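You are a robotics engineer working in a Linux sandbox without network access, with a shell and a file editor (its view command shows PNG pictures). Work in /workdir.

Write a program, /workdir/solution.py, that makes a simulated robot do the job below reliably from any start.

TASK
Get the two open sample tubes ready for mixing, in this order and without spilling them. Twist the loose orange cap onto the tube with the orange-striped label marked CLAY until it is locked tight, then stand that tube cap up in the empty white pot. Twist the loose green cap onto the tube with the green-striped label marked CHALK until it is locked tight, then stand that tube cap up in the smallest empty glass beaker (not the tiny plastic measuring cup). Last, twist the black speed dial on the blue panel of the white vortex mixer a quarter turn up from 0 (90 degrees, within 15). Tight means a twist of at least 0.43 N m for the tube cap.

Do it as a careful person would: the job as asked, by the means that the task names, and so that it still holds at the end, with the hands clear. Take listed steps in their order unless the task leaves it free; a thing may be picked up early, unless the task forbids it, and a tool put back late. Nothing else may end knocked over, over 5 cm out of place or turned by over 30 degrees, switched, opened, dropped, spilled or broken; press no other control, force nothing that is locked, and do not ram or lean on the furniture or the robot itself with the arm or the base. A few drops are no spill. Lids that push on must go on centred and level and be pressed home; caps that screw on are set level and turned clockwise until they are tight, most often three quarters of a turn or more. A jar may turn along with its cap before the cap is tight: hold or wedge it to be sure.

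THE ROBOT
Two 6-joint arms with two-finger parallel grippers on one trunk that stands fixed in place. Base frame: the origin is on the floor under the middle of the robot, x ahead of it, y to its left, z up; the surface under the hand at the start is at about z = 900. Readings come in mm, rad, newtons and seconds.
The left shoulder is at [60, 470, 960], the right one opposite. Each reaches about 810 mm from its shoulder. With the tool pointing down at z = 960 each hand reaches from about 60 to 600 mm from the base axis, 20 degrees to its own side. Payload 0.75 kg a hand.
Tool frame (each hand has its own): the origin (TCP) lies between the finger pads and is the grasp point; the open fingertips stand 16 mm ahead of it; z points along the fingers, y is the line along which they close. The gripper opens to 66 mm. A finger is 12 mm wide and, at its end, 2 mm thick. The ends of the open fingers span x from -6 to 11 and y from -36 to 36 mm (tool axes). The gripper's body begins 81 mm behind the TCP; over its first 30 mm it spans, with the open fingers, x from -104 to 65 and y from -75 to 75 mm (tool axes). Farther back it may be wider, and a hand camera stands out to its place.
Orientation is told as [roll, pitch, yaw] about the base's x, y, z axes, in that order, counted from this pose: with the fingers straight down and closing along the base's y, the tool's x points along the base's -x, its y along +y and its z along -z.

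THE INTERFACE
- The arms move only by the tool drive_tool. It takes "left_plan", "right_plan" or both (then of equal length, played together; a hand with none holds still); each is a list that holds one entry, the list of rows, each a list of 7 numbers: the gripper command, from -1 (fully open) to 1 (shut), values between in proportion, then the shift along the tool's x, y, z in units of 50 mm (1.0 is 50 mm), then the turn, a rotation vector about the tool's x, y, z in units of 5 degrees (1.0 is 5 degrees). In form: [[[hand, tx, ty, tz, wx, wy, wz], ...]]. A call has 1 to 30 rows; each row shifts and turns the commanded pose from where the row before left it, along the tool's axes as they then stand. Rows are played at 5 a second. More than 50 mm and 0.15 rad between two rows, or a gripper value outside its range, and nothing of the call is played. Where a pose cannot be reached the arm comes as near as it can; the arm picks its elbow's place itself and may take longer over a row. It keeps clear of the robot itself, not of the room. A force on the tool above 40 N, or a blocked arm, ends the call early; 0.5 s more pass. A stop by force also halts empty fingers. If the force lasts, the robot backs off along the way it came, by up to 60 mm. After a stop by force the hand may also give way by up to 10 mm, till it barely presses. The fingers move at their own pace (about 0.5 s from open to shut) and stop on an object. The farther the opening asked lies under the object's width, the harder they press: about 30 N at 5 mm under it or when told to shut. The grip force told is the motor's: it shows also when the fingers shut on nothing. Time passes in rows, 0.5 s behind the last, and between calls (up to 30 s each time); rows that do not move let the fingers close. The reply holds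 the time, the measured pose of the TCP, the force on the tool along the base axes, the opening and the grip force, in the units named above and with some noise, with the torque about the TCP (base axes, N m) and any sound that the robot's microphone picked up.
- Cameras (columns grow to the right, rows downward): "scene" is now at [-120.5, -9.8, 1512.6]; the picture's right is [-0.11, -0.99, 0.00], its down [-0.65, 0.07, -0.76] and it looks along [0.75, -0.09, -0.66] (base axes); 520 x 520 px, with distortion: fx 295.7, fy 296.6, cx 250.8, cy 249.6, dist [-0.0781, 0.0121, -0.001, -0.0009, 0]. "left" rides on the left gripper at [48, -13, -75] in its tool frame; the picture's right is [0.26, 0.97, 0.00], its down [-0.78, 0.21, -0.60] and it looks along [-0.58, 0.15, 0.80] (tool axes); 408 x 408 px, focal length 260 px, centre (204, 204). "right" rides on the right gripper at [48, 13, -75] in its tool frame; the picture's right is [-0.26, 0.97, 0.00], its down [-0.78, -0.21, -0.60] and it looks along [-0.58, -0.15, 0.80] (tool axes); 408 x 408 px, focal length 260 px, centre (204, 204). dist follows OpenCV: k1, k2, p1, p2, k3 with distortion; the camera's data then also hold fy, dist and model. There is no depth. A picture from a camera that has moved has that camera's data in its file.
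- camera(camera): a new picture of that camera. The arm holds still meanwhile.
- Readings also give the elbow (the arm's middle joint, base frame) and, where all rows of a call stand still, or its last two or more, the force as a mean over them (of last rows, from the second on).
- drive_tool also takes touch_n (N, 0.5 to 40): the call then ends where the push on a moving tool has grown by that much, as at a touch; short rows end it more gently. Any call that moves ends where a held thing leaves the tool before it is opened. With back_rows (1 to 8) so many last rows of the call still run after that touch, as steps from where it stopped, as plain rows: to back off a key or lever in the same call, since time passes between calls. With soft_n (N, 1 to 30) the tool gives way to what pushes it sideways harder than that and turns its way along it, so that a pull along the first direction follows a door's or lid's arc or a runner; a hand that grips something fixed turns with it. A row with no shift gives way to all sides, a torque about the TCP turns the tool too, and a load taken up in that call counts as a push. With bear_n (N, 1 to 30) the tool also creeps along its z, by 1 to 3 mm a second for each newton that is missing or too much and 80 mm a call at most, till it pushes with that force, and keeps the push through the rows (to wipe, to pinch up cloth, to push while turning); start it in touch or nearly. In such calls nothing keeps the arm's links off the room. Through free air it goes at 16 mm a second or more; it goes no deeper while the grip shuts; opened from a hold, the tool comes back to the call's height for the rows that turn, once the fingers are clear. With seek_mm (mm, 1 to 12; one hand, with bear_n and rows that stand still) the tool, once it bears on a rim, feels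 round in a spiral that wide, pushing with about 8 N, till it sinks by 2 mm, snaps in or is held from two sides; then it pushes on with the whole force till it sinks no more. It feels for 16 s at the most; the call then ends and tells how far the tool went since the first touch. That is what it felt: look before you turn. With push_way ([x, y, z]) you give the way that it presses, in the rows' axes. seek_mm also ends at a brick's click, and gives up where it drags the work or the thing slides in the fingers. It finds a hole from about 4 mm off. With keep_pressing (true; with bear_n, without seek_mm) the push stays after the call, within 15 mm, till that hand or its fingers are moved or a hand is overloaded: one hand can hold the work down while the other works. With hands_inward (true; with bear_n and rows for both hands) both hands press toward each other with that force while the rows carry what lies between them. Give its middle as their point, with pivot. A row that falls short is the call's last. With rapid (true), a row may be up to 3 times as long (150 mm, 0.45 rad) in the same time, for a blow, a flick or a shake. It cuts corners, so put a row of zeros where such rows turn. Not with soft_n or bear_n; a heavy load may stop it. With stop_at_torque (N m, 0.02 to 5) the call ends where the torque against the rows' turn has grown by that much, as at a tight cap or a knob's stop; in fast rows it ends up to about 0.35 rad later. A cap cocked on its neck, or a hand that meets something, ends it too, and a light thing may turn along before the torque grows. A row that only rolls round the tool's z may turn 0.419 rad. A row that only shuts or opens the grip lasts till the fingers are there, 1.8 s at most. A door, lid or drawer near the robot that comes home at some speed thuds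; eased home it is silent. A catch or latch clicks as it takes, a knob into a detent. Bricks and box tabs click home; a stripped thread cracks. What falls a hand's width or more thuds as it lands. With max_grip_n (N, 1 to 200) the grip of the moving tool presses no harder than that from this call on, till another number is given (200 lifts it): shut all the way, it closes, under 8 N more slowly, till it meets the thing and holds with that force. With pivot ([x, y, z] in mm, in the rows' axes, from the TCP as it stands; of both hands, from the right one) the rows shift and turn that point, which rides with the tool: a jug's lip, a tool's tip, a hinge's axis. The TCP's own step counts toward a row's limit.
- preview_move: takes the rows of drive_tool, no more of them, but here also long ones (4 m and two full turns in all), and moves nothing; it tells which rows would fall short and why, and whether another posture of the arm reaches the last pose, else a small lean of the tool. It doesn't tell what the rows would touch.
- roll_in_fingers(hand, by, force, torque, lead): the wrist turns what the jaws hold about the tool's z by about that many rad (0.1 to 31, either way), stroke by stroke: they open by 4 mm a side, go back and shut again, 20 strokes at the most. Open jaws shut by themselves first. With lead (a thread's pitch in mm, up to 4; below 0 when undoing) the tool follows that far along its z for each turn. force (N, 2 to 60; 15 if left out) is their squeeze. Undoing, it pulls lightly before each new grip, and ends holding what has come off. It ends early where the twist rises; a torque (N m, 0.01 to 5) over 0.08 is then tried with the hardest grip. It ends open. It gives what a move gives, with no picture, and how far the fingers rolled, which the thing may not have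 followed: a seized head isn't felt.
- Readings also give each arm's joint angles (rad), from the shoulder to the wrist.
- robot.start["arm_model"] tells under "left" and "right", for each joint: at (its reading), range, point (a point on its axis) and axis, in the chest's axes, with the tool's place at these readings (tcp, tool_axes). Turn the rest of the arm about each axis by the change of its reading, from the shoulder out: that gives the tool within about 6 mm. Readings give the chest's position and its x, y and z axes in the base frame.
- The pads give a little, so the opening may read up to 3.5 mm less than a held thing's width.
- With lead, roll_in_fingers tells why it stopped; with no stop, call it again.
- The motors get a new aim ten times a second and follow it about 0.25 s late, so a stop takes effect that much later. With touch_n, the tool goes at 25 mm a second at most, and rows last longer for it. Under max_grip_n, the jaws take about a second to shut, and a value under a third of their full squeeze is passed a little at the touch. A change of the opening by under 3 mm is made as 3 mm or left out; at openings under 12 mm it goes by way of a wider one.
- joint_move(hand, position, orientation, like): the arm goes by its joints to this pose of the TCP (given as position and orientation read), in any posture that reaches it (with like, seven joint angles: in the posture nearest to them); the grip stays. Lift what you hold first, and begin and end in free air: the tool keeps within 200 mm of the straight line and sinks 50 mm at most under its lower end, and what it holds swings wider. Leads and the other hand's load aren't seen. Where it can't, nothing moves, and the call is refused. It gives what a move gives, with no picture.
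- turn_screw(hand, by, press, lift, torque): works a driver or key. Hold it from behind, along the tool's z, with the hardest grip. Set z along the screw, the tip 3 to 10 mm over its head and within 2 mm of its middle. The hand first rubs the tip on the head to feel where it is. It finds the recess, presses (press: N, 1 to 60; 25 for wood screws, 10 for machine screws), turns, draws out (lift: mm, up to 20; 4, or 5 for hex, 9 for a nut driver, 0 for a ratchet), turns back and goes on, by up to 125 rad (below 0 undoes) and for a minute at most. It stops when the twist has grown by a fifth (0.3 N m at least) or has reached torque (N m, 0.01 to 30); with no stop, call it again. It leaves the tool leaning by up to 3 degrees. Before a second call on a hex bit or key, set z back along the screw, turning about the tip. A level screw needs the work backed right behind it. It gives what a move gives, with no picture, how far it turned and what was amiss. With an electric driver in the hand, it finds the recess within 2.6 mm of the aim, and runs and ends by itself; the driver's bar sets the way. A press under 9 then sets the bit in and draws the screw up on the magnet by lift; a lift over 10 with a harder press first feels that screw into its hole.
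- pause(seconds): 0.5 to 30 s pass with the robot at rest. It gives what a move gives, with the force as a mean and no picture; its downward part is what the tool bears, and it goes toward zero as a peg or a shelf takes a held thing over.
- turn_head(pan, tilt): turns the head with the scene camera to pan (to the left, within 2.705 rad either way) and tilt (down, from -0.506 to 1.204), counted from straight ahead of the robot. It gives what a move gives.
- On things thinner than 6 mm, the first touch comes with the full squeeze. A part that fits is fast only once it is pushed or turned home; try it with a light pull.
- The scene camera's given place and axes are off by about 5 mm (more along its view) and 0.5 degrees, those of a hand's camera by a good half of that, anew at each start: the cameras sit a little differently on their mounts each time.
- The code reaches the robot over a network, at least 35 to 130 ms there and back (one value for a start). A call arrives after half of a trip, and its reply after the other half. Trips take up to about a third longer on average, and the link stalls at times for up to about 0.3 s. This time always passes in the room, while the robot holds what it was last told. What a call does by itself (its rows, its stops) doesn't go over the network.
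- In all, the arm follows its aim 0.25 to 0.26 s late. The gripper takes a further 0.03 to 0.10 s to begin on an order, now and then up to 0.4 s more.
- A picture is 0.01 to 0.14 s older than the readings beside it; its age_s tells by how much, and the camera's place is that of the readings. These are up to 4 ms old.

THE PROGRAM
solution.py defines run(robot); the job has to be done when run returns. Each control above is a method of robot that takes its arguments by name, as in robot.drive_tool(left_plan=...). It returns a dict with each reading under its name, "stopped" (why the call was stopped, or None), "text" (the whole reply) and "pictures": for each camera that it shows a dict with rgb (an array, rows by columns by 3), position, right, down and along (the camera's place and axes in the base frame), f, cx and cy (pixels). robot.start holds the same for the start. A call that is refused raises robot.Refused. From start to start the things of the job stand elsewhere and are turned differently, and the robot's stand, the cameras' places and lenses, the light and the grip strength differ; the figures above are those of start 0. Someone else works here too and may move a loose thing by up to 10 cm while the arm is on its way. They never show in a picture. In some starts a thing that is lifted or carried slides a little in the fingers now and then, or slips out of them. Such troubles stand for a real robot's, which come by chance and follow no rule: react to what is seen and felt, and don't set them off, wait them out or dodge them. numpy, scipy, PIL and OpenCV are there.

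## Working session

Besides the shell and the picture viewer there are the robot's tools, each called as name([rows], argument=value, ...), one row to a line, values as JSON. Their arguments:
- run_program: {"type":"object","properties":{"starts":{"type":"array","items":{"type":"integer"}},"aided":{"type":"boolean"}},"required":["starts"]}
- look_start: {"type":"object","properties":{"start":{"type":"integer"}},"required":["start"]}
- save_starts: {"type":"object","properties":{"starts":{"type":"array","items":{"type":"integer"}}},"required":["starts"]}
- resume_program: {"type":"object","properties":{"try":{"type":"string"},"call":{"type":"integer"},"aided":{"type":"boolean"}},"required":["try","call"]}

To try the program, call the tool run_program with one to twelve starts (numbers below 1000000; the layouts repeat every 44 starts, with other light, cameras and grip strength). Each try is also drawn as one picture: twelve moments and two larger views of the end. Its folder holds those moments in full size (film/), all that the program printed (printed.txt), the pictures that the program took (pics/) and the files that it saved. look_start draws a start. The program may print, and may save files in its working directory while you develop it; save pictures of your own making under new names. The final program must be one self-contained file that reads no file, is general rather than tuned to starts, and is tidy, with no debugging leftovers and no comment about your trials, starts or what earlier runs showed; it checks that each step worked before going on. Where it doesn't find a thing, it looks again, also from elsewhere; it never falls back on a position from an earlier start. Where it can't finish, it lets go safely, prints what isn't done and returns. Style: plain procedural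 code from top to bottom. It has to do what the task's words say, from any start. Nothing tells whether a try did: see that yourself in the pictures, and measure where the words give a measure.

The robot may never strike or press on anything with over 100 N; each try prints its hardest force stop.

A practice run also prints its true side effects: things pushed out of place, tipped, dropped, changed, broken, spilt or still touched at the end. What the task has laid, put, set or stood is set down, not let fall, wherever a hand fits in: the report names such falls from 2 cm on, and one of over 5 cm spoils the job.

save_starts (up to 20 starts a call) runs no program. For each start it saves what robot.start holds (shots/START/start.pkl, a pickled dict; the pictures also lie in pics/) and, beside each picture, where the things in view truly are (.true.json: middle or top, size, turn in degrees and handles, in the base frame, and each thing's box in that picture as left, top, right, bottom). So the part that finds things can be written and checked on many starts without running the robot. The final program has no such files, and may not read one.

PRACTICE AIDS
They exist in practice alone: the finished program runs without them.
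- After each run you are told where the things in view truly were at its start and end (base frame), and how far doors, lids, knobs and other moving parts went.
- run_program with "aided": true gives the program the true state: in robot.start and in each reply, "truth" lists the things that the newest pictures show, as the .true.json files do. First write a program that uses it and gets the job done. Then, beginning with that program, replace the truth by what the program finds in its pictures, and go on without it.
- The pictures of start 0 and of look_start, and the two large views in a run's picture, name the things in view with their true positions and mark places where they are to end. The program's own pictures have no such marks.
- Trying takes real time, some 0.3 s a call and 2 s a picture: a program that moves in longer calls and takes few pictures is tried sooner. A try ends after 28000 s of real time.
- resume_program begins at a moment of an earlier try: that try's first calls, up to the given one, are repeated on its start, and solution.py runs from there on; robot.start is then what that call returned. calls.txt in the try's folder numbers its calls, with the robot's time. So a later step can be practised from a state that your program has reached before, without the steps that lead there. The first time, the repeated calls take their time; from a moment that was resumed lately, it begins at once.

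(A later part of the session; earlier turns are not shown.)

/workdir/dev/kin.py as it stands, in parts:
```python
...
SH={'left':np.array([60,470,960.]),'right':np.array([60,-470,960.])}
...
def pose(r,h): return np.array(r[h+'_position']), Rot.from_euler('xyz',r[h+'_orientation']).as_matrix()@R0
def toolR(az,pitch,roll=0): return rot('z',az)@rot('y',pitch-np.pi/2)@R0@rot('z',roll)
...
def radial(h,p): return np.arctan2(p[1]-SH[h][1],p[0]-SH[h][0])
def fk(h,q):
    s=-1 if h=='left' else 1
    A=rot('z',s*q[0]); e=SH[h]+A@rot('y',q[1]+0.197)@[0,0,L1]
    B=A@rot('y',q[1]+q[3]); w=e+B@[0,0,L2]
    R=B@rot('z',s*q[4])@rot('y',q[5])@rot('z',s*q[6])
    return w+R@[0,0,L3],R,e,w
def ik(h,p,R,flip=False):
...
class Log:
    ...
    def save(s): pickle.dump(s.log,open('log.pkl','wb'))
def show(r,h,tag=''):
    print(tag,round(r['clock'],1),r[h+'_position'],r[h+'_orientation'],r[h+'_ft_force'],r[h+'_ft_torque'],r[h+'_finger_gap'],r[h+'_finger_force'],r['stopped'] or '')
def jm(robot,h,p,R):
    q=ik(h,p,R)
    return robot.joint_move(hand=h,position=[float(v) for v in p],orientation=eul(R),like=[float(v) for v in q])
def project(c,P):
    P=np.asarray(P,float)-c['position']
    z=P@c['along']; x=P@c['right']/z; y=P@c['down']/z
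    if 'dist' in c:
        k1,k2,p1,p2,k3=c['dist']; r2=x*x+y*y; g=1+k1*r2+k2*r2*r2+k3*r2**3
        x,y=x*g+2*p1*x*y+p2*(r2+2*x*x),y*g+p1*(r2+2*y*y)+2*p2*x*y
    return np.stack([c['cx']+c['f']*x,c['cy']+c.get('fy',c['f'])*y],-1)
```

View /workdir/tmp/a.png

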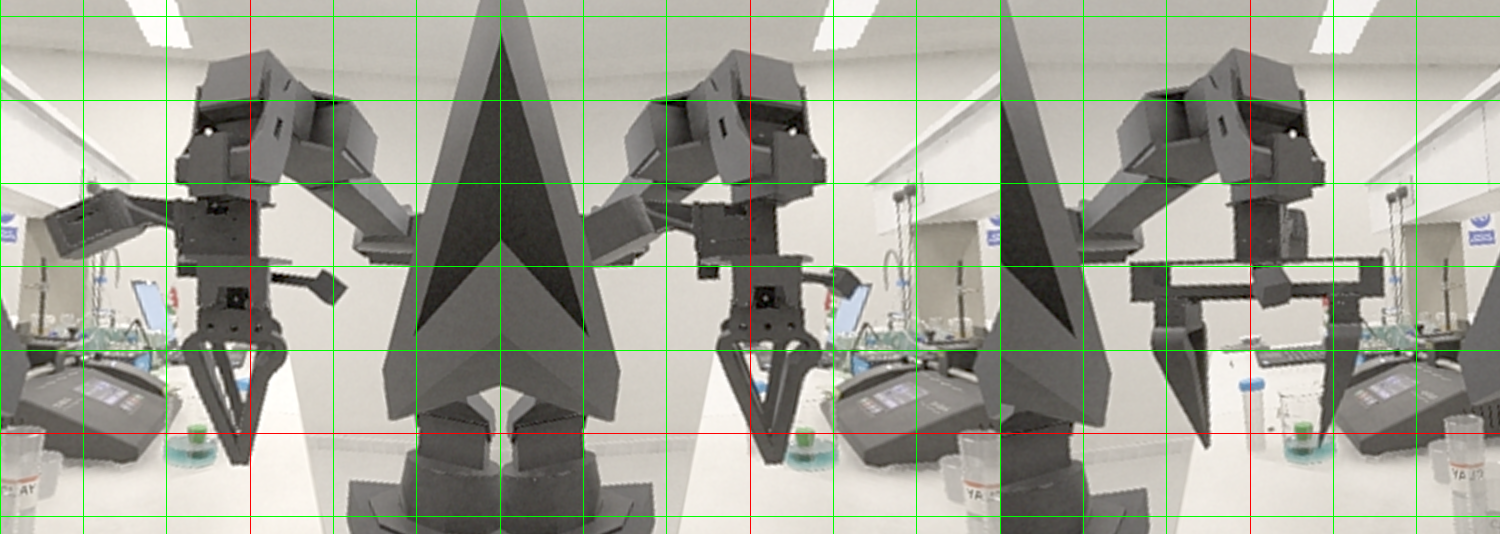

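```bash
cd /workdir; cat > tools/camerr.py <<'E'
import sys; sys.path.insert(0,'/workdir/dev')
from kin import *
import json
from scipy.optimize import least_squares
def moved(c,x,piv):
    R=Rot.from_rotvec(x[:3]).as_matrix(); d=dict(c)
    for k in('right','down','along'): d[k]=R@c[k]
    d['position']=piv+R@(c['position']-piv)+x[3:]; return d
a=np.linspace(0,6.28,60)
for s in range(0,24):
    d=pickle.load(open(f'shots/{s}/start.pkl','rb'))
    for h in ['left','right','scene']:
        c=d['pictures'][h]; W=c['rgb'].shape[0]; obs=[]
        for t in json.load(open(f'shots/{s}/pics/000_{h}.true.json'))['things']:
            if 'box' not in t: continue
            b=np.array(t['box'],float)
            if b.min()<=1 or b.max()>=W-2: continue
            if t['name'] in('tube cap','rod pot','sample tube','steel nut','syringe tip cap'):
                r=np.mean(t['size'][:2])/2-0.3
                P=np.array([[t['centre'][0]+r*np.cos(x),t['centre'][1]+r*np.sin(x),z] for x in a for z in t['foot_top_z']]); obs.append((P,b,0))
            elif 'key' in t['name'] or 'dial' in t['name']: obs.append((np.array([t['centre']]),b,1))
        if len(obs)<3: continue
        piv=pose(d,h)[0] if h!='scene' else c['position']
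        def res(x):
            e=[];cc=moved(c,x,piv)
            for P,b,m in obs:
                u=project(cc,P); bb=np.r_[u.min(0),u.max(0)]-0.5
                e+=list(bb-b) if m==0 else list(bb[:2]-(b[:2]+b[2:])/2)
            return np.r_[e,x[3:]/12]
        o=least_squares(res,np.zeros(6),loss='soft_l1',x_scale=[.01]*3+[5]*3)
        print(s,h,len(obs),'az %.0f'%np.degrees(radial(h,piv)) if h!='scene' else '',np.degrees(o.x[:3]).round(1),o.x[3:].round(1),'rms %.1f'%np.median(abs(o.fun)))
E
python3 tools/camerr.py
```

```text
0 right 8 az -43 [2.4 1.3 1.5] [ 11.9 -10.4   2.8] rms 0.6
0 scene 12  [0.4 0.  0.4] [ 0.1 -2.7  5.2] rms 0.3
1 left 3 az -49 [-0.2 -0.7  2.3] [-1.  -3.5 -5.9] rms 0.1
1 right 8 az 0 [-2.1  0.7  2.7] [4.2 0.5 3.2] rms 0.5
1 scene 9  [ 0.1  0.1 -0.4] [ 1.1  4.3 10.7] rms 0.3
2 right 4 az 49 [-0.8 -0.6 -0. ] [1.6 0.7 2. ] rms 0.2
2 scene 9  [-0.  -0.1 -0. ] [ 5.8 -0.1  0.4] rms 0.2
3 right 3 az 49 [-1.5  4.8 -0.1] [ 0.8 -2.7  2.4] rms 0.2
3 scene 10  [-0.1  0.2  0.5] [-0.3  5.7  2.6] rms 0.3
4 left 4 az -50 [ 0.   0.1 -3.9] [-1.  -1.7 -1.1] rms 0.1
4 right 4 az 60 [ 2.7 -1.8  1.6] [-5.7 10.4 -1.7] rms 0.4
4 scene 9  [ 0.3 -0.3  0.1] [-3.8  6.8  3.8] rms 0.4
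5 left 4 az -60 [-0.9 -1.6 -1.7] [-1.3 -3.5  1.3] rms 0.3
5 right 4 az 60 [1.  1.1 0.3] [ 1.3 -3.6 -4.4] rms 0.4
5 scene 6  [-0.3  0.1  0.4] [ 3.  -1.3 -0.7] rms 0.3
6 right 8 az 0 [-0.7  1.7 -2.8] [ 1.  -2.4  1.9] rms 0.3
6 scene 11  [-0.5  0.  -0.2] [ 7.6  4.9 -2.2] rms 0.4
7 left 4 az -50 [-0.9 -2.1  3.7] [-2.  -4.1  1.7] rms 0.2
7 right 8 az 0 [0.1 4.  2.8] [ 9.  -3.6  8.7] rms 0.3
7 scene 12  [-0.2  0.8  0.3] [ 2.4 -0.9 10.8] rms 0.3
8 left 3 az -60 [-2.5  2.9 -4.1] [-2.2  3.5 -6.1] rms 0.2
8 right 8 az -0 [ 1.2 -3.6 -1.8] [0.2 2.5 5.2] rms 0.3
8 scene 11  [ 0.4  0.2 -0.1] [ 0.4 -1.4  6.6] rms 0.2
9 left 4 az -60 [-0.5 -2.4 -1.1] [-7.6 -0.1  0.3] rms 0.3
9 right 4 az 60 [-1.2  0.3  1.9] [2.8 0.1 1. ] rms 0.3
9 scene 7  [-0.1  0.3  0.4] [1.  3.3 7.5] rms 0.3
10 right 5 az -48 [-1.6 -0.5  0.4] [2.7 1.4 1.5] rms 0.2
10 scene 11  [-0.2 -0.3  0.2] [ 1.1 -2.5 11.6] rms 0.2
11 left 3 az -60 [-0.1 -0.9  1.1] [ 5.7  5.8 -2.3] rms 0.2
11 right 8 az -0 [ 2.3  0.9 -0.8] [3.2 3.2 2.2] rms 0.3
11 scene 6  [-0.   0.3  0.3] [4.9 2.5 5.4] rms 0.4
12 left 4 az -60 [-0.4 -1.3 -0.2] [ 1.2 -3.5  0.8] rms 0.4
12 right 8 az 0 [-2.2  1.  -0.9] [-0.5 -3.8  0.7] rms 0.3
12 scene 10  [0.1 0.2 0.3] [ 2.6 -4.1  1. ] rms 0.3
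13 left 4 az -60 [-2.3  1.   1.1] [-11.    8.8  -1.1] rms 0.4
13 right 8 az -0 [-2.8  1.6  0.6] [1.9 1.  4. ] rms 0.3
13 scene 10  [-0.   0.4  0.2] [2.9 3.4 5.7] rms 0.2
14 right 5 az 49 [-3.  -1.3 -3. ] [ 9.6  3.7 -3.1] rms 0.3
14 scene 10  [-0. -0. -0.] [ 9.1 -5.   1.8] rms 0.5
15 left 5 az -60 [-1.6 -0.8 -0.7] [-1.8 -4.3  2. ] rms 0.3
15 right 4 az 60 [-0.7 -2.1 -2.7] [0.4 2.5 6.7] rms 0.1
15 scene 6  [-0.7  0.1 -0.3] [-1.9  2.5  1.9] rms 0.2
16 left 4 az -60 [ 0.9 -3.6 -0.4] [-2.7 -9.3 -2. ] rms 0.2
16 right 4 az 60 [-0.5  0.2  1.9] [3.7 1.3 5.5] rms 0.3
16 scene 6  [ 0.4 -0.3 -0.2] [-6.3  2.3  2.7] rms 0.4
17 left 4 az -60 [ 0.9  1.2 -0.9] [-2.2  1.4  1.4] rms 0.1
17 right 4 az 60 [-0.7  1.   2.1] [ 4.3 -5.1 -1.9] rms 0.2
17 scene 6  [ 0.1 -0.3  0. ] [-3.1  0.7  1.9] rms 0.2
18 right 4 az 49 [-0.4  0.9  2.6] [ 1.8 -0.5 -4.6] rms 0.2
18 scene 10  [-1.   0.1 -0.2] [-11.5   5.2   4.3] rms 0.3
19 left 3 az -60 [-1.2  3.2 -1.8] [ 0.2  2.9 -0.7] rms 0.2
19 right 8 az 0 [-1.2  1.4 -0.6] [ 1.2 -4.2  3.2] rms 0.3
19 scene 12  [-0.3  0.2  0.2] [ 5.3  1.  10.6] rms 0.4
20 left 3 az -60 [-1.1  2.5  1.7] [-0.6  4.4 -5.9] rms 0.1
20 right 8 az -0 [-0.3  1.7  3.5] [ 1.  -1.8  1.4] rms 0.2
20 scene 10  [ 0.1  0.2 -0. ] [ 1.   1.9 12. ] rms 0.3
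21 right 4 az 60 [-1.1  1.9  2.6] [ 4.2 -3.1  5.9] rms 0.4
21 scene 10  [ 0.1 -0.5 -0.3] [ 0.8  4.5 -0.7] rms 0.2
22 left 4 az -37 [ 0.8 -2.2 -0.1] [ 3.3 -3.5 -5.5] rms 0.2
22 right 4 az 0 [-1.4 -1.1  2.3] [0.3 0.2 5.2] rms 0.5
22 scene 13  [0.3 0.2 0.1] [ 6.6 -0.8  6.6] rms 0.2
23 left 5 az -49 [ 1.  -0.7 -0.8] [ 6.4 -1.2 -2.9] rms 0.3
23 right 8 az -0 [10.9  6.4  1.1] [ 30.9 -41.8  18.6] rms 1.1
23 scene 12  [0.1 0.3 0.2] [-0.8  3.1  6.3] rms 0.4
```

```bash
cd /workdir; cat >> dev/kin.py <<'E'
class Arm:
    def __init__(s,robot,h): s.r=robot; s.h=h; s.g=-1; s.cmd=None; s.data=[]
    def pose(s): return pose(s.r.last,s.h)
    def jump(s,p,R):
        r=jm(s.r,s.h,p,R); s.cmd=(np.array(p,float),R); s.rec(); return r
    def rec(s): s.data.append((s.cmd[0].copy(),s.cmd[1].copy(),s.r.last))
    def rows(s,p,R,step=30,ang=0.12):
        p0,Ra=s.cmd; w=Rot.from_matrix(Ra.T@R).as_rotvec(); d=np.array(p)-p0
        n=max(1,int(np.ceil(max(np.linalg.norm(d)/step,np.linalg.norm(w)/ang)))); out=[]
        for i in range(n):
            Ri=Ra@Rot.from_rotvec(w*i/n).as_matrix()
            out.append([float(s.g)]+[float(v) for v in np.r_[Ri.T@d/n/50,np.degrees(w/n)/5]])
        return out
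    def raw(s,p,R,step=30,ang=0.12,**k):
        rows=s.rows(p,R,step,ang)
        for i in range(0,len(rows),30):
            r=s.r.drive_tool(**{s.h+'_plan':[rows[i:i+30]]},**k)
            if r['stopped']: print('STOP',r['stopped']); break
        s.cmd=(np.array(p,float),R); s.rec(); return r
    def go(s,p,R,tol=1.5,n=4,**k):
        p=np.array(p,float)
        for i in range(n):
            P,RR=s.pose(); e=p-P; w=Rot.from_matrix(R@RR.T).as_rotvec()
            if np.linalg.norm(e)<tol and np.linalg.norm(w)<0.012: break
            r=s.raw(s.cmd[0]+e,Rot.from_rotvec(w).as_matrix()@s.cmd[1],**k)
        return s.r.last
    def grip(s,g,**k):
        s.g=g; return s.r.drive_tool(**{s.h+'_plan':[[[g,0,0,0,0,0,0]]]},**k)
    def pic(s,tag=''):
        r=s.r.camera(camera=s.h); r['tag']=tag; return r['pictures'][s.h]
E
cat > solution.py <<'E'
import sys; sys.path.insert(0,'/workdir/dev')
from kin import *
def run(robot):
    robot=Log(robot)
    L=Arm(robot,'left');R=Arm(robot,'right')
    try:
        L.jump([300,400,1180],toolR(-0.3,np.pi/2)); R.jump([300,-400,1180],toolR(0.3,np.pi/2))
        robot.camera(camera='scene')
        for A,cap in ((R,[350,-90]),(L,[350,70])):
            az=radial(A.h,cap)
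            A.go([cap[0]-30*np.cos(az),cap[1]-30*np.sin(az),1080],toolR(az,np.pi/2)); A.pic('cap')
            for z in (1000,960,935):
                show(A.go([*cap,z],toolR(az,np.pi/2)),A.h); A.pic('cap')
            for roll in (-0.6,-1.2,-1.8,-1.2,-0.6,0,0.6,1.2,1.8):
                show(A.go([*cap,935],toolR(az,np.pi/2,roll)),A.h); A.pic('roll')
            A.go([*cap,935],toolR(az,np.pi/2))
            for da,pt in ((0,1.3),(0,1.0),(0.5,1.0),(-0.5,1.0),(0,1.57)):
                show(A.go([*cap,940],toolR(az+da,pt)),A.h); A.pic('tilt')
            A.go([*cap,1090],toolR(az,np.pi/2))
            if A is R: things=[([493,-131,1000],1.0),([605,-74,1030],0.8)]
            else: things=[([461,-23,1000],1.0),([681,67,1020],0.5)]
            for p,pt in things:
                az=radial(A.h,p); T=toolR(az,pt)
                for back in (140,80,40):
                    show(A.go(np.array(p)-back*T[:,2],T),A.h); A.pic('thing')
                A.go(np.array(p)-140*T[:,2]+[0,0,30],T)
            if A is L:
                ax=np.array([0.81,0,-0.59]); T=toolR(0,np.arcsin(0.59))
                for back in (150,80,40):
                    show(A.go(np.array([593,158,953])-back*ax,T),A.h); A.pic('dial')
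                A.go(np.array([593,158,1000])-150*ax,T)
            A.go([300,400*(1 if A is L else -1),1160],toolR(0,np.pi/2))
        pickle.dump({'left':L.data,'right':R.data},open('sag.pkl','wb'))
    finally: robot.save()
E
```

```text
(no output)
```

run_program(starts=[0])

```text
start 0: the program ran to its end; ended at 193 s after 228 calls; force stops 0; side effects: none; picture: runs/007_start0/film.png
truly, at the start (base frame, mm): sample tube middle [493.0, -131.0, 955.0], turned -156.0 degrees; rod pot middle [605.0, -74.0, 945.0], turned -44.0 degrees; sample tube middle [461.0, -23.0, 955.0], turned 69.0 degrees; small beaker middle [681.0, 67.0, 936.0], turned -46.0 degrees; vortex speed dial middle [593.0, 158.0, 953.0], turned to 0.0 degrees (shut 0.0, open 180.0); tube cap middle [341.0, -490.0, 993.0], turned -110.0 degrees; tube cap middle [350.0, 70.0, 906.0], turned -90.0 degrees; sample tube middle [341.0, -490.0, 948.0], turned -110.0 degrees; syringe tip cap middle [390.0, -672.0, 908.0], turned -90.0 degrees; steel nut middle [369.0, -590.0, 902.0], turned -75.0 degrees; tube cap middle [350.0, -90.0, 906.0], turned -90.0 degrees; run key middle [514.0, -579.0, 945.0], slid to -0.0 (shut 0.0, open 2.0); glass beaker middle [408.0, -437.0, 945.0], turned -115.0 degrees; stop key middle [514.0, -555.0, 945.0], slid to -0.0 (shut 0.0, open 2.0); volume key middle [514.0, -531.0, 945.0], slid to -0.0 (shut 0.0, open 2.0); rate key middle [514.0, -507.0, 945.0], slid to -0.0 (shut 0.0, open 2.0)
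truly, at the end (base frame, mm): sample tube middle [493.0, -131.0, 955.0], turned -156.0 degrees; rod pot middle [605.0, -74.0, 945.0], turned -44.0 degrees; sample tube middle [461.0, -23.0, 955.0], turned 69.0 degrees; small beaker middle [681.0, 67.0, 936.0], turned -46.0 degrees; vortex speed dial middle [593.0, 158.0, 953.0], turned to 0.0 degrees (shut 0.0, open 180.0); tube cap middle [341.0, -490.0, 993.0], turned -110.0 degrees; sample tube middle [341.0, -490.0, 948.0], turned -110.0 degrees; glass beaker middle [408.0, -437.0, 945.0], turned -115.0 degrees; rubber stopper middle [403.0, -453.0, 922.0], turned -90.0 degrees; rate key middle [514.0, -507.0, 945.0], slid to -0.0 (shut 0.0, open 2.0); steel nut middle [369.0, -590.0, 902.0], turned -75.0 degrees; volume key middle [514.0, -531.0, 945.0], slid to -0.0 (shut 0.0, open 2.0); stir dial middle [559.0, 370.0, 951.0], turned to 0.0 degrees (shut 0.0, open 180.0); heat dial middle [559.0, 470.0, 951.0], turned to 0.0 degrees (shut 0.0, open 180.0); stop key middle [514.0, -555.0, 945.0], slid to -0.0 (shut 0.0, open 2.0); run key middle [514.0, -579.0, 945.0], slid to -0.0 (shut 0.0, open 2.0)
truly, parts that move: vortex speed dial turns from 0 (shut) to 180 (open) degrees: 0 at the start, 0 to 0 on the way, 0 at the end; run key slides from 0 (shut) to 2 (open) mm: -0 at the start, -0 to -0 on the way, -0 at the end; stop key slides from 0 (shut) to 2 (open) mm: -0 at the start, -0 to -0 on the way, -0 at the end; volume key slides from 0 (shut) to 2 (open) mm: -0 at the start, -0 to -0 on the way, -0 at the end; rate key slides from 0 (shut) to 2 (open) mm: -0 at the start, -0 to -0 on the way, -0 at the end; stir dial turns from 0 (shut) to 180 (open) degrees: 0 at the start, 0 to 0 on the way,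 0 at the end; heat dial turns from 0 (shut) to 180 (open) degrees: 0 at the start, 0 to 0 on the way, 0 at the end; dial turns from 0 (shut) to 355 (open) degrees: 0 at the start, 0 to 0 on the way, 0 at the end
0 
 102.0 [350.3, 70.6, 960.4] [0.002, -0.002, -0.944] [-11.9, 16.8, -3.8] [-0.33, -0.21, 0.04] 65.9 0.0 
 103.5 [350.0, 69.7, 934.0] [-0.003, -0.002, -0.95] [0.8, -2.3, 6.3] [0.27, 0.35, 0.07] 65.9 0.2 
 107.6 [349.1, 69.8, 931.6] [0.005, 0.003, -0.335] [-2.2, 4.0, -4.7] [-0.2, -0.08, -0.01] 65.9 0.0 
 111.7 [349.9, 69.9, 931.7] [0.003, 0.005, 0.26] [3.7, -6.1, -4.7] [-0.3, -0.34, 0.04] 65.9 0.0 
 114.8 [350.3, 69.8, 934.6] [0.004, 0.002, 0.866] [4.9, -8.6, -3.7] [0.27, 0.07, 0.01] 65.9 0.0 
 117.6 [351.4, 70.4, 935.0] [0.0, 0.0, 0.25] [6.1, -7.0, -4.5] [-0.11, 0.0, -0.02] 65.9 0.1 
 121.6 [350.2, 69.0, 936.0] [0.002, -0.007, -0.348] [11.8, -16.1, 1.7] [0.14, 0.18, 0.0] 65.9 0.1 
 124.8 [349.9, 70.4, 936.4] [0.002, 0.002, -0.947] [-2.3, 3.2, -2.1] [0.23, 0.33, 0.01] 65.9 0.0 
 128.7 [349.5, 70.5, 935.0] [0.003, 0.004, -1.542] [7.2, -8.8, 2.8] [-0.02, 0.09, -0.03] 65.9 0.1 
 132.8 [351.5, 70.4, 936.9] [0.003, 0.004, -2.144] [-0.4, 3.0, 3.8] [0.26, 0.35, 0.0] 65.9 0.1 
 135.2 [349.9, 70.1, 933.9] [0.0, -0.005, -2.747] [-5.3, 7.0, 0.7] [-0.26, -0.08, 0.04] 65.9 0.1 
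 142.4 [350.2, 69.3, 941.0] [0.0, -0.269, -0.951] [10.4, -15.0, -0.7] [0.24, 0.23, -0.03] 65.9 0.1 
 143.7 [350.5, 70.2, 941.1] [0.0, -0.571, -0.943] [8.4, -13.4, -1.9] [0.19, 0.19, 0.04] 65.9 0.0 
 146.1 [348.7, 69.5, 940.4] [0.003, -0.571, -0.44] [-7.6, 12.1, -1.4] [-0.18, -0.14, -0.11] 65.9 0.0 
 150.8 [351.0, 69.7, 937.6] [0.003, -0.567, -1.45] [5.5, -4.8, 1.3] [0.02, 0.12, -0.05] 65.9 0.0 
 153.6 [349.7, 68.7, 939.7] [0.005, 0.004, -0.942] [-11.6, 16.8, -3.7] [-0.27, -0.3, -0.03] 65.9 0.1 
 160.9 [414.7, 35.9, 1117.7] [0.002, -0.576, -0.888] [10.0, -14.1, 3.7] [-0.07, -0.14, 0.01] 65.9 0.0 
 164.4 [433.9, 10.5, 1068.5] [0.0, -0.567, -0.888] [-14.0, 16.3, -9.0] [-0.25, -0.33, -0.03] 65.9 0.0 
 165.4 [446.9, -5.0, 1034.2] [0.0, -0.56, -0.888] [-13.3, 16.3, -4.5] [0.41, 0.22, -0.04] 65.9 0.0 
 173.0 [578.6, 134.5, 1086.7] [0.0, -1.072, -0.577] [-14.7, 9.2, -4.0] [-0.14, -0.35, -0.01] 65.9 0.1 
 174.0 [621.7, 106.0, 1057.9] [0.0, -1.071, -0.576] [-16.5, 11.6, -5.0] [-0.26, -0.31, 0.04] 65.9 0.1 
 175.0 [651.5, 86.1, 1037.8] [0.0, -1.072, -0.578] [-19.6, 14.2, -4.0] [-0.24, -0.27, 0.0] 65.9 0.1 
 182.6 [470.9, 159.0, 1044.0] [-0.023, -0.939, 0.019] [-9.2, 11.6, -2.8] [-0.12, 0.09, -0.04] 65.9 0.0 
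 183.9 [527.4, 158.7, 999.2] [0.009, -0.935, -0.004] [-12.0, 9.7, -0.2] [0.09, 0.16, 0.37] 65.9 0.0 
 184.9 [560.4, 158.2, 976.4] [0.007, -0.944, -0.012] [-11.5, 10.0, 0.6] [0.15, 0.15, 0.36] 65.9 0.0
```

```bash
cd /workdir; python3 - <<'E'
import sys; sys.path.insert(0,'/workdir/dev')
from kin import *
import cv2
L=pickle.load(open('runs/007_start0/log.pkl','rb'))
P=[(r['tag'],r['pictures'][k['camera']]['rgb']) for n,k,r in L if n=='camera' and 'tag' in r]
th=[im for t,im in P if t in('thing','dial')]
cp=[im for t,im in P if t=='cap']
sel=[cp[3],th[0],th[2],th[4],th[6],th[8],th[9],th[11],th[12],th[13],th[14],cp[7]]
M=np.vstack([np.hstack([s[::-1,::-1,::-1] for s in sel[i:i+4]]) for i in (0,4,8)])
cv2.imwrite('tmp/a.png',M)
E
```

```text
(no output)
```

View /workdir/tmp/a.png

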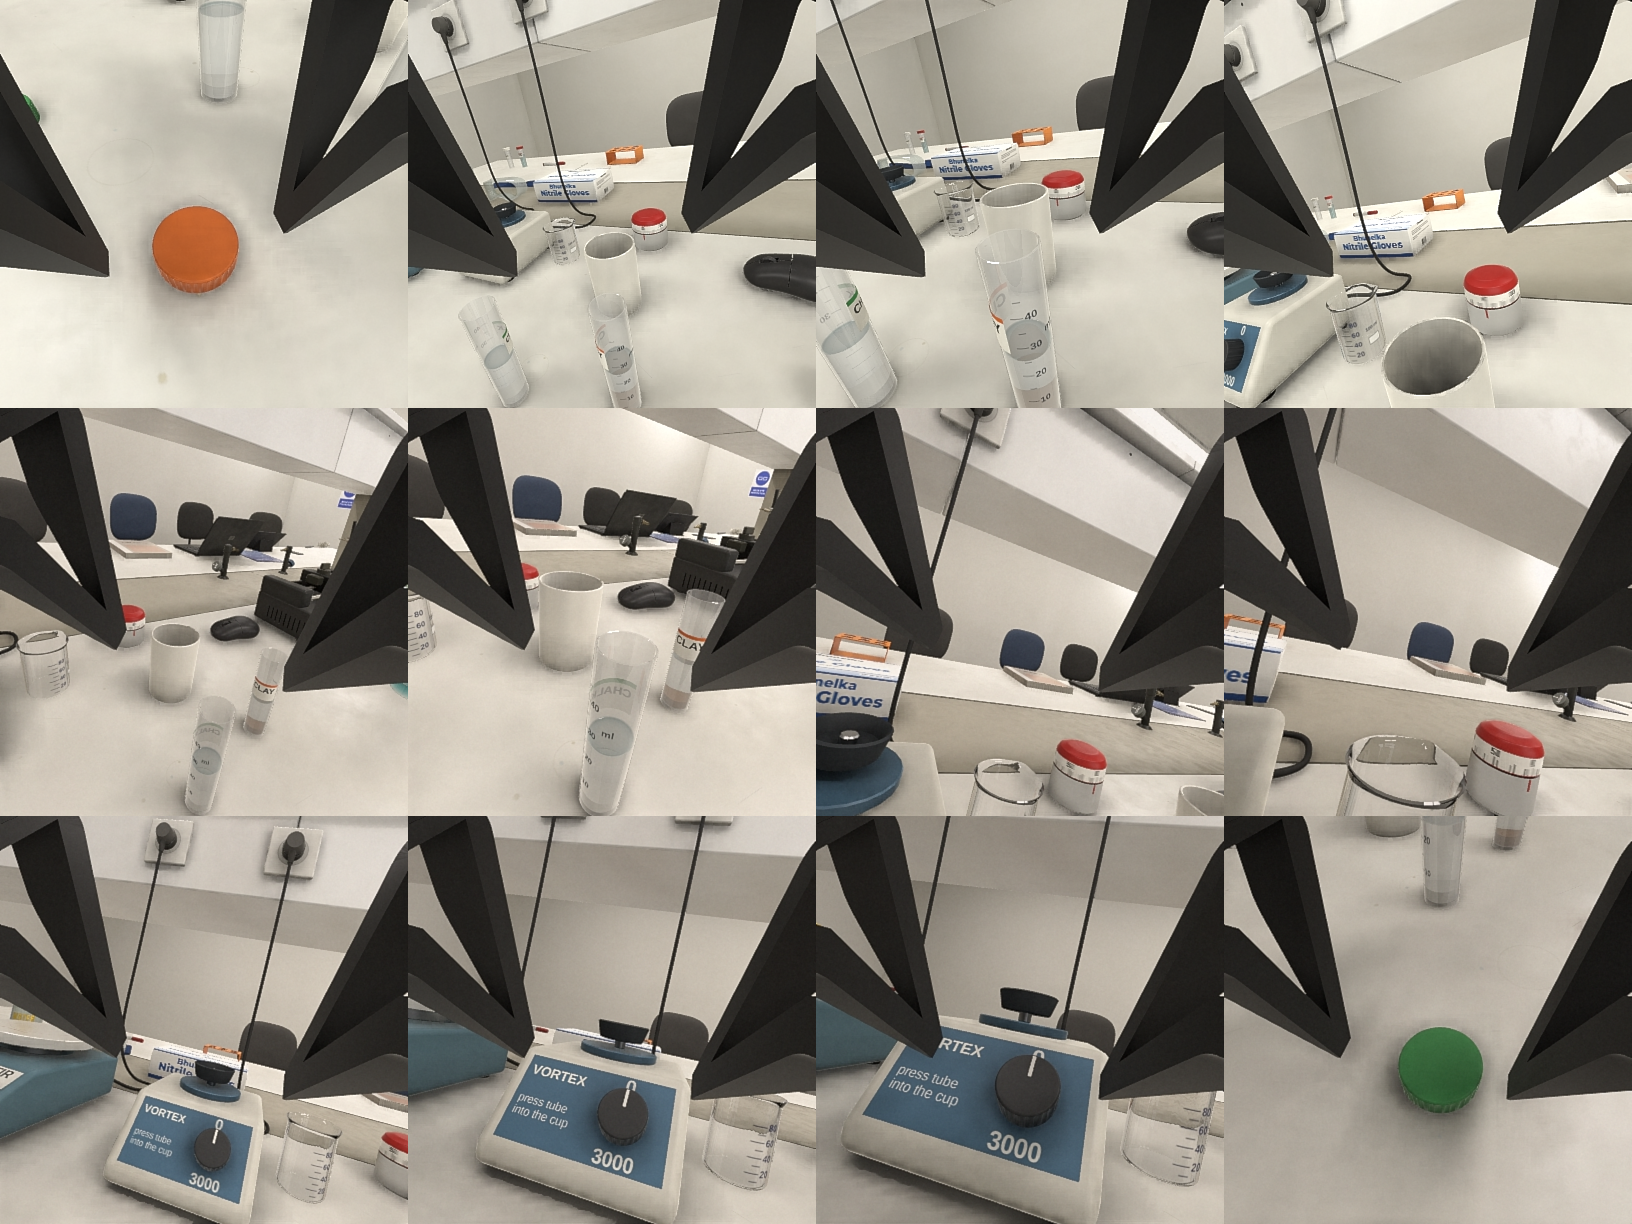

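```bash
cd /workdir; python3 - <<'E'
import sys; sys.path.insert(0,'/workdir/dev')
from kin import *
import cv2
D=pickle.load(open('runs/007_start0/sag.pkl','rb'))
for h in D:
    X=[];Y=[]
    for p,R,r in D[h]:
        P,RR=pose(r,h); qc=ik(h,p,R); qm=ik(h,P,RR)
        if qc is None: continue
        q=qm; a1=q[1]+0.197;a2=q[1]+q[3]
        t=RR[:,2]; az=q[0]*(-1 if h=='left' else 1); tr=t[0]*np.cos(az)+t[1]*np.sin(az)
        X.append([np.sin(a1),np.sin(a2),tr,1]); Y.append(qm-qc)
    X=np.array(X);Y=np.array(Y)
    C=np.linalg.lstsq(X,Y,rcond=None)[0]; print(h,len(X)); print(C.round(4)); print('res',(Y-X@C).std(0).round(4),abs(Y-X@C).max(0).round(4))
L=pickle.load(open('runs/007_start0/log.pkl','rb'))
P=[(r['tag'],r['pictures'][k['camera']]['rgb']) for n,k,r in L if n=='camera' and 'tag' in r]
cp=[im for t,im in P if t=='cap'];th=[im for t,im in P if t in('thing','dial')]
f=lambda im,x,y,w,h,s:cv2.resize(im[::-1,::-1,::-1][y:y+h,x:x+w],None,fx=s,fy=s,interpolation=cv2.INTER_NEAREST)
cv2.imwrite('tmp/a.png',np.hstack([f(cp[3],140,190,110,120,5),f(th[8],160,208,110,200,3),f(th[2],140,208,110,200,3),f(th[13],160,240,110,120,5)]))
E
```

```text
left 95
[[-0.0054 -0.0103  0.      0.0091 -0.0026 -0.0019 -0.0068]
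 [-0.0174  0.0183  0.      0.0186  0.0483 -0.0291 -0.0635]
 [ 0.0003  0.0014  0.      0.0021 -0.0042  0.0048 -0.0034]
 [ 0.0211  0.0104  0.     -0.0209 -0.0463  0.0324  0.068 ]]
res [0.0025 0.0177 0.     0.0088 0.0051 0.0067 0.0058] [0.0079 0.0356 0.     0.0216 0.0148 0.0201 0.0157]
right 81
[[-0.0007 -0.0039  0.      0.013   0.0008 -0.0063  0.0003]
 [-0.0115 -0.0421  0.      0.0007  0.0106  0.0136  0.0009]
 [-0.0028  0.002   0.      0.0032  0.0045  0.0051 -0.0045]
 [ 0.0104  0.0609  0.     -0.0019 -0.0115 -0.0097 -0.0007]]
res [0.003  0.015  0.     0.0073 0.0036 0.0057 0.0048] [0.0062 0.03   0.     0.0156 0.0146 0.012  0.0153]
```

View /workdir/tmp/a.png

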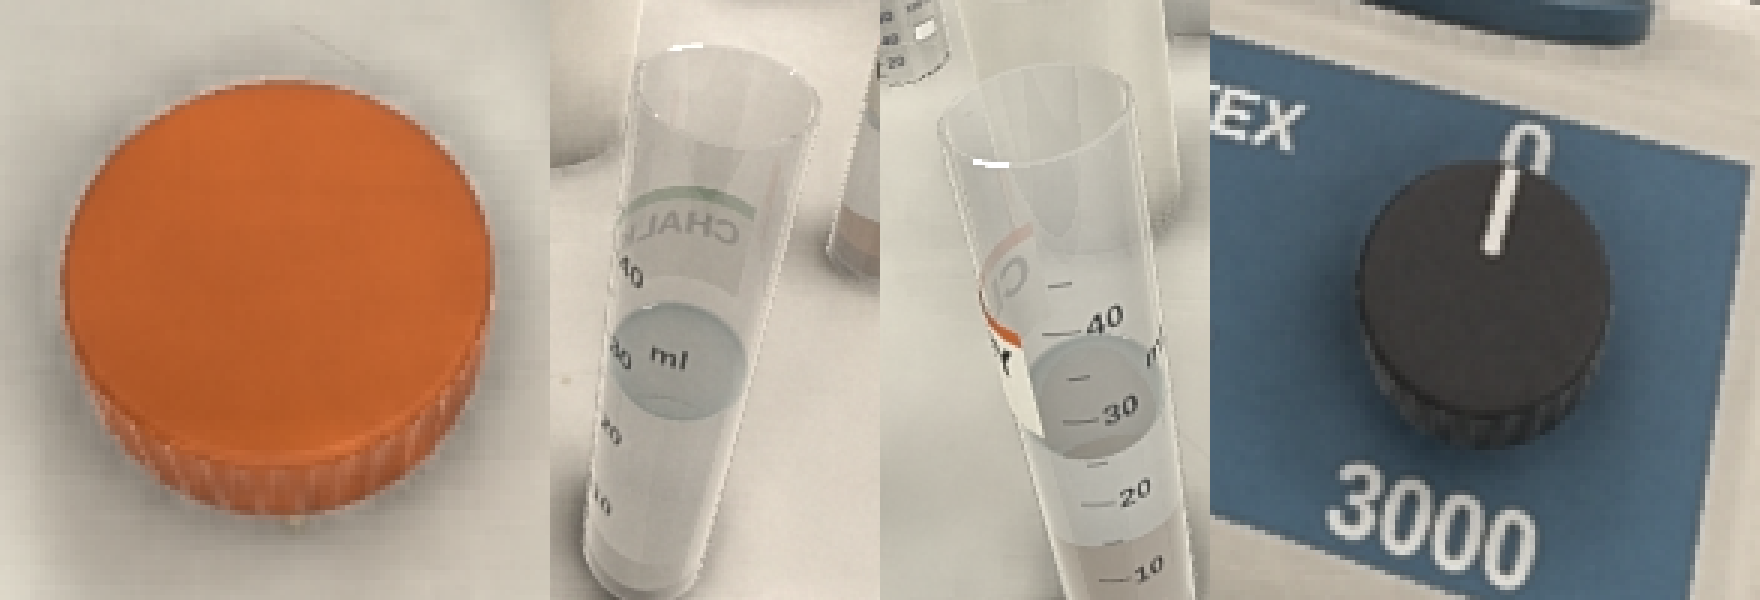

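```bash
cd /workdir; cat > solution.py <<'E'
import sys; sys.path.insert(0,'/workdir/dev')
from kin import *
def run(robot):
    robot=Log(robot); rng=np.random.default_rng(1)
    L=Arm(robot,'left');R=Arm(robot,'right')
    try:
        L.jump([300,400,1180],toolR(-0.3,np.pi/2)); R.jump([300,-400,1180],toolR(0.3,np.pi/2))
        for A in (L,R):
            sg=1 if A is L else -1
            for (rad,z,pt,az) in ((300,1150,1.57,0.6),(420,1100,1.57,0.9),(520,1080,1.57,1.0),(620,1110,1.0,0.8),(700,1120,0.5,0.7),(600,1100,0.7,0.7),(480,1100,1.1,0.8)):
                az*=-sg
                p=SH[A.h]+[rad*np.cos(az),rad*np.sin(az),z-960]; T=toolR(az,pt)
                A.raw(p,T); q0=ik(A.h,p,T)
                for k in range(8):
                    dq=rng.choice([-1,1],7)*np.array([.03,.04,0,.04,.04,.04,.04])*rng.uniform(0.3,1,7)
                    q=q0+dq; q[3]=max(q[3],0.25)
                    A.raw(*fk(A.h,q)[:2],step=rng.choice([10,30]))
            A.raw([300,400*sg,1180],toolR(-0.3*sg,np.pi/2))
        pickle.dump({'left':L.data,'right':R.data},open('sag.pkl','wb'))
    finally: robot.save()
E
```

```text
(no output)
```

run_program(starts=[1,2,3])

```text
start 1: the program crashed; ended at 22 s after 21 calls; force stops 0; side effects: none; picture: runs/008_start1/film.png
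truly, at the start (base frame, mm): sample tube middle [402.0, -116.0, 955.0], turned -111.0 degrees; rod pot middle [569.0, -108.0, 945.0], turned 144.0 degrees; sample tube middle [430.0, 287.0, 955.0], turned 125.0 degrees; small beaker middle [622.0, 103.0, 936.0], turned -149.0 degrees; vortex speed dial middle [593.0, 208.0, 953.0], turned to 0.0 degrees (shut 0.0, open 180.0); tube cap middle [341.0, -440.0, 993.0], turned -110.0 degrees; sample tube middle [341.0, -440.0, 948.0], turned -110.0 degrees; glass beaker middle [408.0, -387.0, 945.0], turned -115.0 degrees; rubber stopper middle [403.0, -403.0, 922.0], turned -90.0 degrees; steel nut middle [369.0, -540.0, 902.0], turned -75.0 degrees; tube cap middle [350.0, 120.0, 906.0], turned -90.0 degrees; volume key middle [514.0, -481.0, 945.0], slid to -0.0 (shut 0.0, open 2.0); rate key middle [514.0, -457.0, 945.0], slid to -0.0 (shut 0.0, open 2.0); stop key middle [514.0, -505.0, 945.0], slid to -0.0 (shut 0.0, open 2.0); syringe tip cap middle [390.0, -622.0, 908.0], turned -90.0 degrees; run key middle [514.0, -529.0, 945.0], slid to -0.0 (shut 0.0, open 2.0)
truly, at the end (base frame, mm): sample tube middle [402.0, -116.0, 955.0], turned -111.0 degrees; rod pot middle [569.0, -108.0, 945.0], turned 144.0 degrees; sample tube middle [430.0, 287.0, 955.0], turned 125.0 degrees; small beaker middle [622.0, 103.0, 936.0], turned -149.0 degrees; vortex speed dial middle [593.0, 208.0, 953.0], turned to 0.0 degrees (shut 0.0, open 180.0); tube cap middle [350.0, -40.0, 906.0], turned -90.0 degrees; tube cap middle [350.0, 120.0, 906.0], turned -90.0 degrees; tube cap middle [341.0, -440.0, 993.0], turned -110.0 degrees; sample tube middle [341.0, -440.0, 948.0], turned -110.0 degrees; glass beaker middle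 [408.0, -387.0, 945.0], turned -115.0 degrees; rubber stopper middle [403.0, -403.0, 922.0], turned -90.0 degrees; steel nut middle [369.0, -540.0, 902.0], turned -75.0 degrees; rate key middle [514.0, -457.0, 945.0], slid to -0.0 (shut 0.0, open 2.0); volume key middle [514.0, -481.0, 945.0], slid to -0.0 (shut 0.0, open 2.0); stop key middle [514.0, -505.0, 945.0], slid to -0.0 (shut 0.0, open 2.0); syringe tip cap middle [390.0, -622.0, 908.0], turned -90.0 degrees
truly, parts that move: vortex speed dial turns from 0 (shut) to 180 (open) degrees: 0 at the start, 0 to 0 on the way, 0 at the end; volume key slides from 0 (shut) to 2 (open) mm: -0 at the start, -0 to -0 on the way, -0 at the end; rate key slides from 0 (shut) to 2 (open) mm: -0 at the start, -0 to -0 on the way, -0 at the end; stop key slides from 0 (shut) to 2 (open) mm: -0 at the start, -0 to -0 on the way, -0 at the end; run key slides from 0 (shut) to 2 (open) mm: -0 at the start, -0 to -0 on the way, -0 at the end; stir dial turns from 0 (shut) to 180 (open) degrees: 0 at the start, 0 to 0 on the way, 0 at the end; heat dial turns from 0 (shut) to 180 (open) degrees: 0 at the start, 0 to 0 on the way, 0 at the end
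Traceback (most recent call last):
  File "solution.py", line 16, in run
    q=q0+dq; q[3]=max(q[3],0.25)
      ~~^~~
TypeError: unsupported operand type(s) for +: 'NoneType' and 'float'

start 2: the program crashed; ended at 23 s after 21 calls; force stops 0; side effects: none; picture: runs/008_start2/film.png
truly, at the start (base frame, mm): sample tube middle [454.0, -370.0, 955.0], turned 76.0 degrees; rod pot middle [676.0, -140.0, 945.0], turned -173.0 degrees; sample tube middle [413.0, 16.0, 955.0], turned 56.0 degrees; small beaker middle [518.0, -136.0, 936.0], turned -108.0 degrees; vortex speed dial middle [593.0, 58.0, 953.0], turned to 0.0 degrees (shut 0.0, open 180.0); tube cap middle [350.0, -190.0, 906.0], turned -90.0 degrees; tube cap middle [350.0, -30.0, 906.0], turned -90.0 degrees; heat dial middle [559.0, 370.0, 951.0], turned to 0.0 degrees (shut 0.0, open 180.0); beaker with blue crystals middle [580.0, 485.0, 947.0], turned -90.0 degrees; large beaker middle [595.0, 590.0, 956.0], turned -90.0 degrees; stir dial middle [559.0, 270.0, 951.0], turned to 0.0 degrees (shut 0.0, open 180.0); measuring cup middle [542.0, -395.0, 919.0], turned -90.0 degrees; glass beaker middle [408.0, -537.0, 945.0], turned -115.0 degrees; tube cap middle [341.0, -590.0, 993.0], turned -110.0 degrees
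truly, at the end (base frame, mm): sample tube middle [454.0, -370.0, 955.0], turned 76.0 degrees; rod pot middle [676.0, -140.0, 945.0], turned -173.0 degrees; sample tube middle [413.0, 16.0, 955.0], turned 56.0 degrees; small beaker middle [518.0, -136.0, 936.0], turned -108.0 degrees; tube cap middle [350.0, -30.0, 906.0], turned -90.0 degrees; tube cap middle [341.0, -590.0, 993.0], turned -110.0 degrees; tube cap middle [350.0, -190.0, 906.0], turned -90.0 degrees; glass beaker middle [408.0, -537.0, 945.0], turned -115.0 degrees; sample tube middle [341.0, -590.0, 948.0], turned -110.0 degrees; rubber stopper middle [403.0, -554.0, 922.0], turned -90.0 degrees; measuring cup middle [542.0, -395.0, 919.0], turned -90.0 degrees; vortex mixer middle [658.0, 80.0, 941.0], turned -90.0 degrees; run key middle [514.0, -679.0, 945.0], slid to -0.0 (shut 0.0, open 2.0); heat dial middle [559.0, 370.0, 951.0], turned to 0.0 degrees (shut 0.0, open 180.0)
truly, parts that move: vortex speed dial turns from 0 (shut) to 180 (open) degrees: 0 at the start, 0 to 0 on the way, 0 at the end; heat dial turns from 0 (shut) to 180 (open) degrees: 0 at the start, 0 to 0 on the way, 0 at the end; stir dial turns from 0 (shut) to 180 (open) degrees: 0 at the start, 0 to 0 on the way, 0 at the end; vortex cup slides from 0 (shut) to 4 (open) mm: -0 at the start, -0 to -0 on the way, -0 at the end; run key slides from 0 (shut) to 2 (open) mm: -0 at the start, -0 to -0 on the way, -0 at the end
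Traceback (most recent call last):
  File "solution.py", line 16, in run
    q=q0+dq; q[3]=max(q[3],0.25)
      ~~^~~
TypeError: unsupported operand type(s) for +: 'NoneType' and 'float'

start 3: the program crashed; ended at 23 s after 21 calls; force stops 0; side effects: none; picture: runs/008_start3/film.png
truly, at the start (base frame, mm): sample tube middle [373.0, -249.0, 955.0], turned 103.0 degrees; rod pot middle [550.0, -182.0, 945.0], turned 157.0 degrees; sample tube middle [491.0, 26.0, 955.0], turned -132.0 degrees; small beaker middle [655.0, -79.0, 936.0], turned 162.0 degrees; vortex speed dial middle [593.0, 158.0, 953.0], turned to 0.0 degrees (shut 0.0, open 180.0); tube cap middle [350.0, -90.0, 906.0], turned -90.0 degrees; heat dial middle [559.0, 470.0, 951.0], turned to 0.0 degrees (shut 0.0, open 180.0); tube cap middle [341.0, -490.0, 993.0], turned -110.0 degrees; glass beaker middle [408.0, -437.0, 945.0], turned -115.0 degrees; stir dial middle [559.0, 370.0, 951.0], turned to 0.0 degrees (shut 0.0, open 180.0); measuring cup middle [542.0, -295.0, 919.0], turned -90.0 degrees; sample tube middle [341.0, -490.0, 948.0], turned -110.0 degrees; beaker with blue crystals middle [580.0, 585.0, 947.0], turned -90.0 degrees; tube cap middle [350.0, 70.0, 906.0], turned -90.0 degrees; large beaker middle [595.0, 690.0, 956.0], turned -90.0 degrees; hotplate stirrer middle [653.0, 420.0, 945.0], turned -90.0 degrees
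truly, at the end (base frame, mm): sample tube middle [373.0, -249.0, 955.0], turned 103.0 degrees; rod pot middle [550.0, -182.0, 945.0], turned 157.0 degrees; small beaker middle [655.0, -79.0, 936.0], turned 162.0 degrees; vortex speed dial middle [593.0, 158.0, 953.0], turned to 0.0 degrees (shut 0.0, open 180.0); tube cap middle [350.0, 70.0, 906.0], turned -90.0 degrees; tube cap middle [341.0, -490.0, 993.0], turned -110.0 degrees; tube cap middle [350.0, -90.0, 906.0], turned -90.0 degrees; sample tube middle [341.0, -490.0, 948.0], turned -110.0 degrees; glass beaker middle [408.0, -437.0, 945.0], turned -115.0 degrees; rubber stopper middle [403.0, -453.0, 922.0], turned -90.0 degrees; rate key middle [514.0, -507.0, 945.0], slid to -0.0 (shut 0.0, open 2.0); steel nut middle [369.0, -590.0, 902.0], turned -75.0 degrees; volume key middle [514.0, -531.0, 945.0], slid to -0.0 (shut 0.0, open 2.0); stop key middle [514.0, -555.0, 945.0], slid to -0.0 (shut 0.0, open 2.0); run key middle [514.0, -579.0, 945.0], slid to -0.0 (shut 0.0, open 2.0); measuring cup middle [542.0, -295.0, 919.0], turned -90.0 degrees
truly, parts that move: vortex speed dial turns from 0 (shut) to 180 (open) degrees: 0 at the start, 0 to 0 on the way, 0 at the end; heat dial turns from 0 (shut) to 180 (open) degrees: 0 at the start, 0 to 0 on the way, 0 at the end; stir dial turns from 0 (shut) to 180 (open) degrees: 0 at the start, 0 to 0 on the way, 0 at the end; rate key slides from 0 (shut) to 2 (open) mm: -0 at the start, -0 to -0 on the way, -0 at the end; volume key slides from 0 (shut) to 2 (open) mm: -0 at the start, -0 to -0 on the way, -0 at the end; stop key slides from 0 (shut) to 2 (open) mm: -0 at the start, -0 to -0 on the way, -0 at the end; run key slides from 0 (shut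) to 2 (open) mm: -0 at the start, -0 to -0 on the way, -0 at the end; vortex cup slides from 0 (shut) to 4 (open) mm: -0 at the start, -0 to -0 on the way, -0 at the end
Traceback (most recent call last):
  File "solution.py", line 16, in run
    q=q0+dq; q[3]=max(q[3],0.25)
      ~~^~~
TypeError: unsupported operand type(s) for +: 'NoneType' and 'float'
```

```bash
cd /workdir; sed -i 's/(520,1080,1.57,1.0),(620,1110,1.0,0.8),(700,1120,0.5,0.7)/(480,1080,1.57,1.0),(590,1110,1.0,0.8),(690,1120,0.5,0.7)/' solution.py; python3 - <<'E'
import sys; sys.path.insert(0,'/workdir/dev')
from kin import *
for (rad,z,pt,az) in ((300,1150,1.57,0.6),(420,1100,1.57,0.9),(480,1080,1.57,1.0),(590,1110,1.0,0.8),(690,1120,0.5,0.7),(600,1100,0.7,0.7),(480,1100,1.1,0.8)):
    print(ik('right',SH['right']+[rad*np.cos(az),rad*np.sin(az),z-960],toolR(az,pt)))
E
```

```text
[ 6.00000000e-01 -1.58253502e-01  0.00000000e+00  1.44515318e+00
  1.92902447e-19  1.85389665e+00 -2.42510262e-16]
[ 9.00000000e-01  2.27928370e-01  0.00000000e+00  1.13809263e+00
 -1.30021408e-20  1.77477532e+00  1.14580013e-18]
[ 1.00000000e+00  4.76887636e-01  0.00000000e+00  8.21660700e-01
 -3.86919742e-20  1.84224799e+00 -2.79561759e-17]
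[8.00000000e-01 4.86632933e-01 0.00000000e+00 8.11176713e-01
 3.25513799e-17 1.27298668e+00 3.22531253e-18]
[ 7.00000000e-01  5.94008759e-01  0.00000000e+00  8.40854974e-01
  3.74504447e-16  6.35932593e-01 -4.47579955e-16]
[ 7.00000000e-01  3.05255831e-01  0.00000000e+00  1.26377622e+00
  4.65501705e-17  7.01764271e-01 -7.83921598e-17]
[ 8.00000000e-01  1.03433239e-01  0.00000000e+00  1.38133746e+00
  3.93198734e-17  1.18602563e+00 -7.53795229e-17]
```

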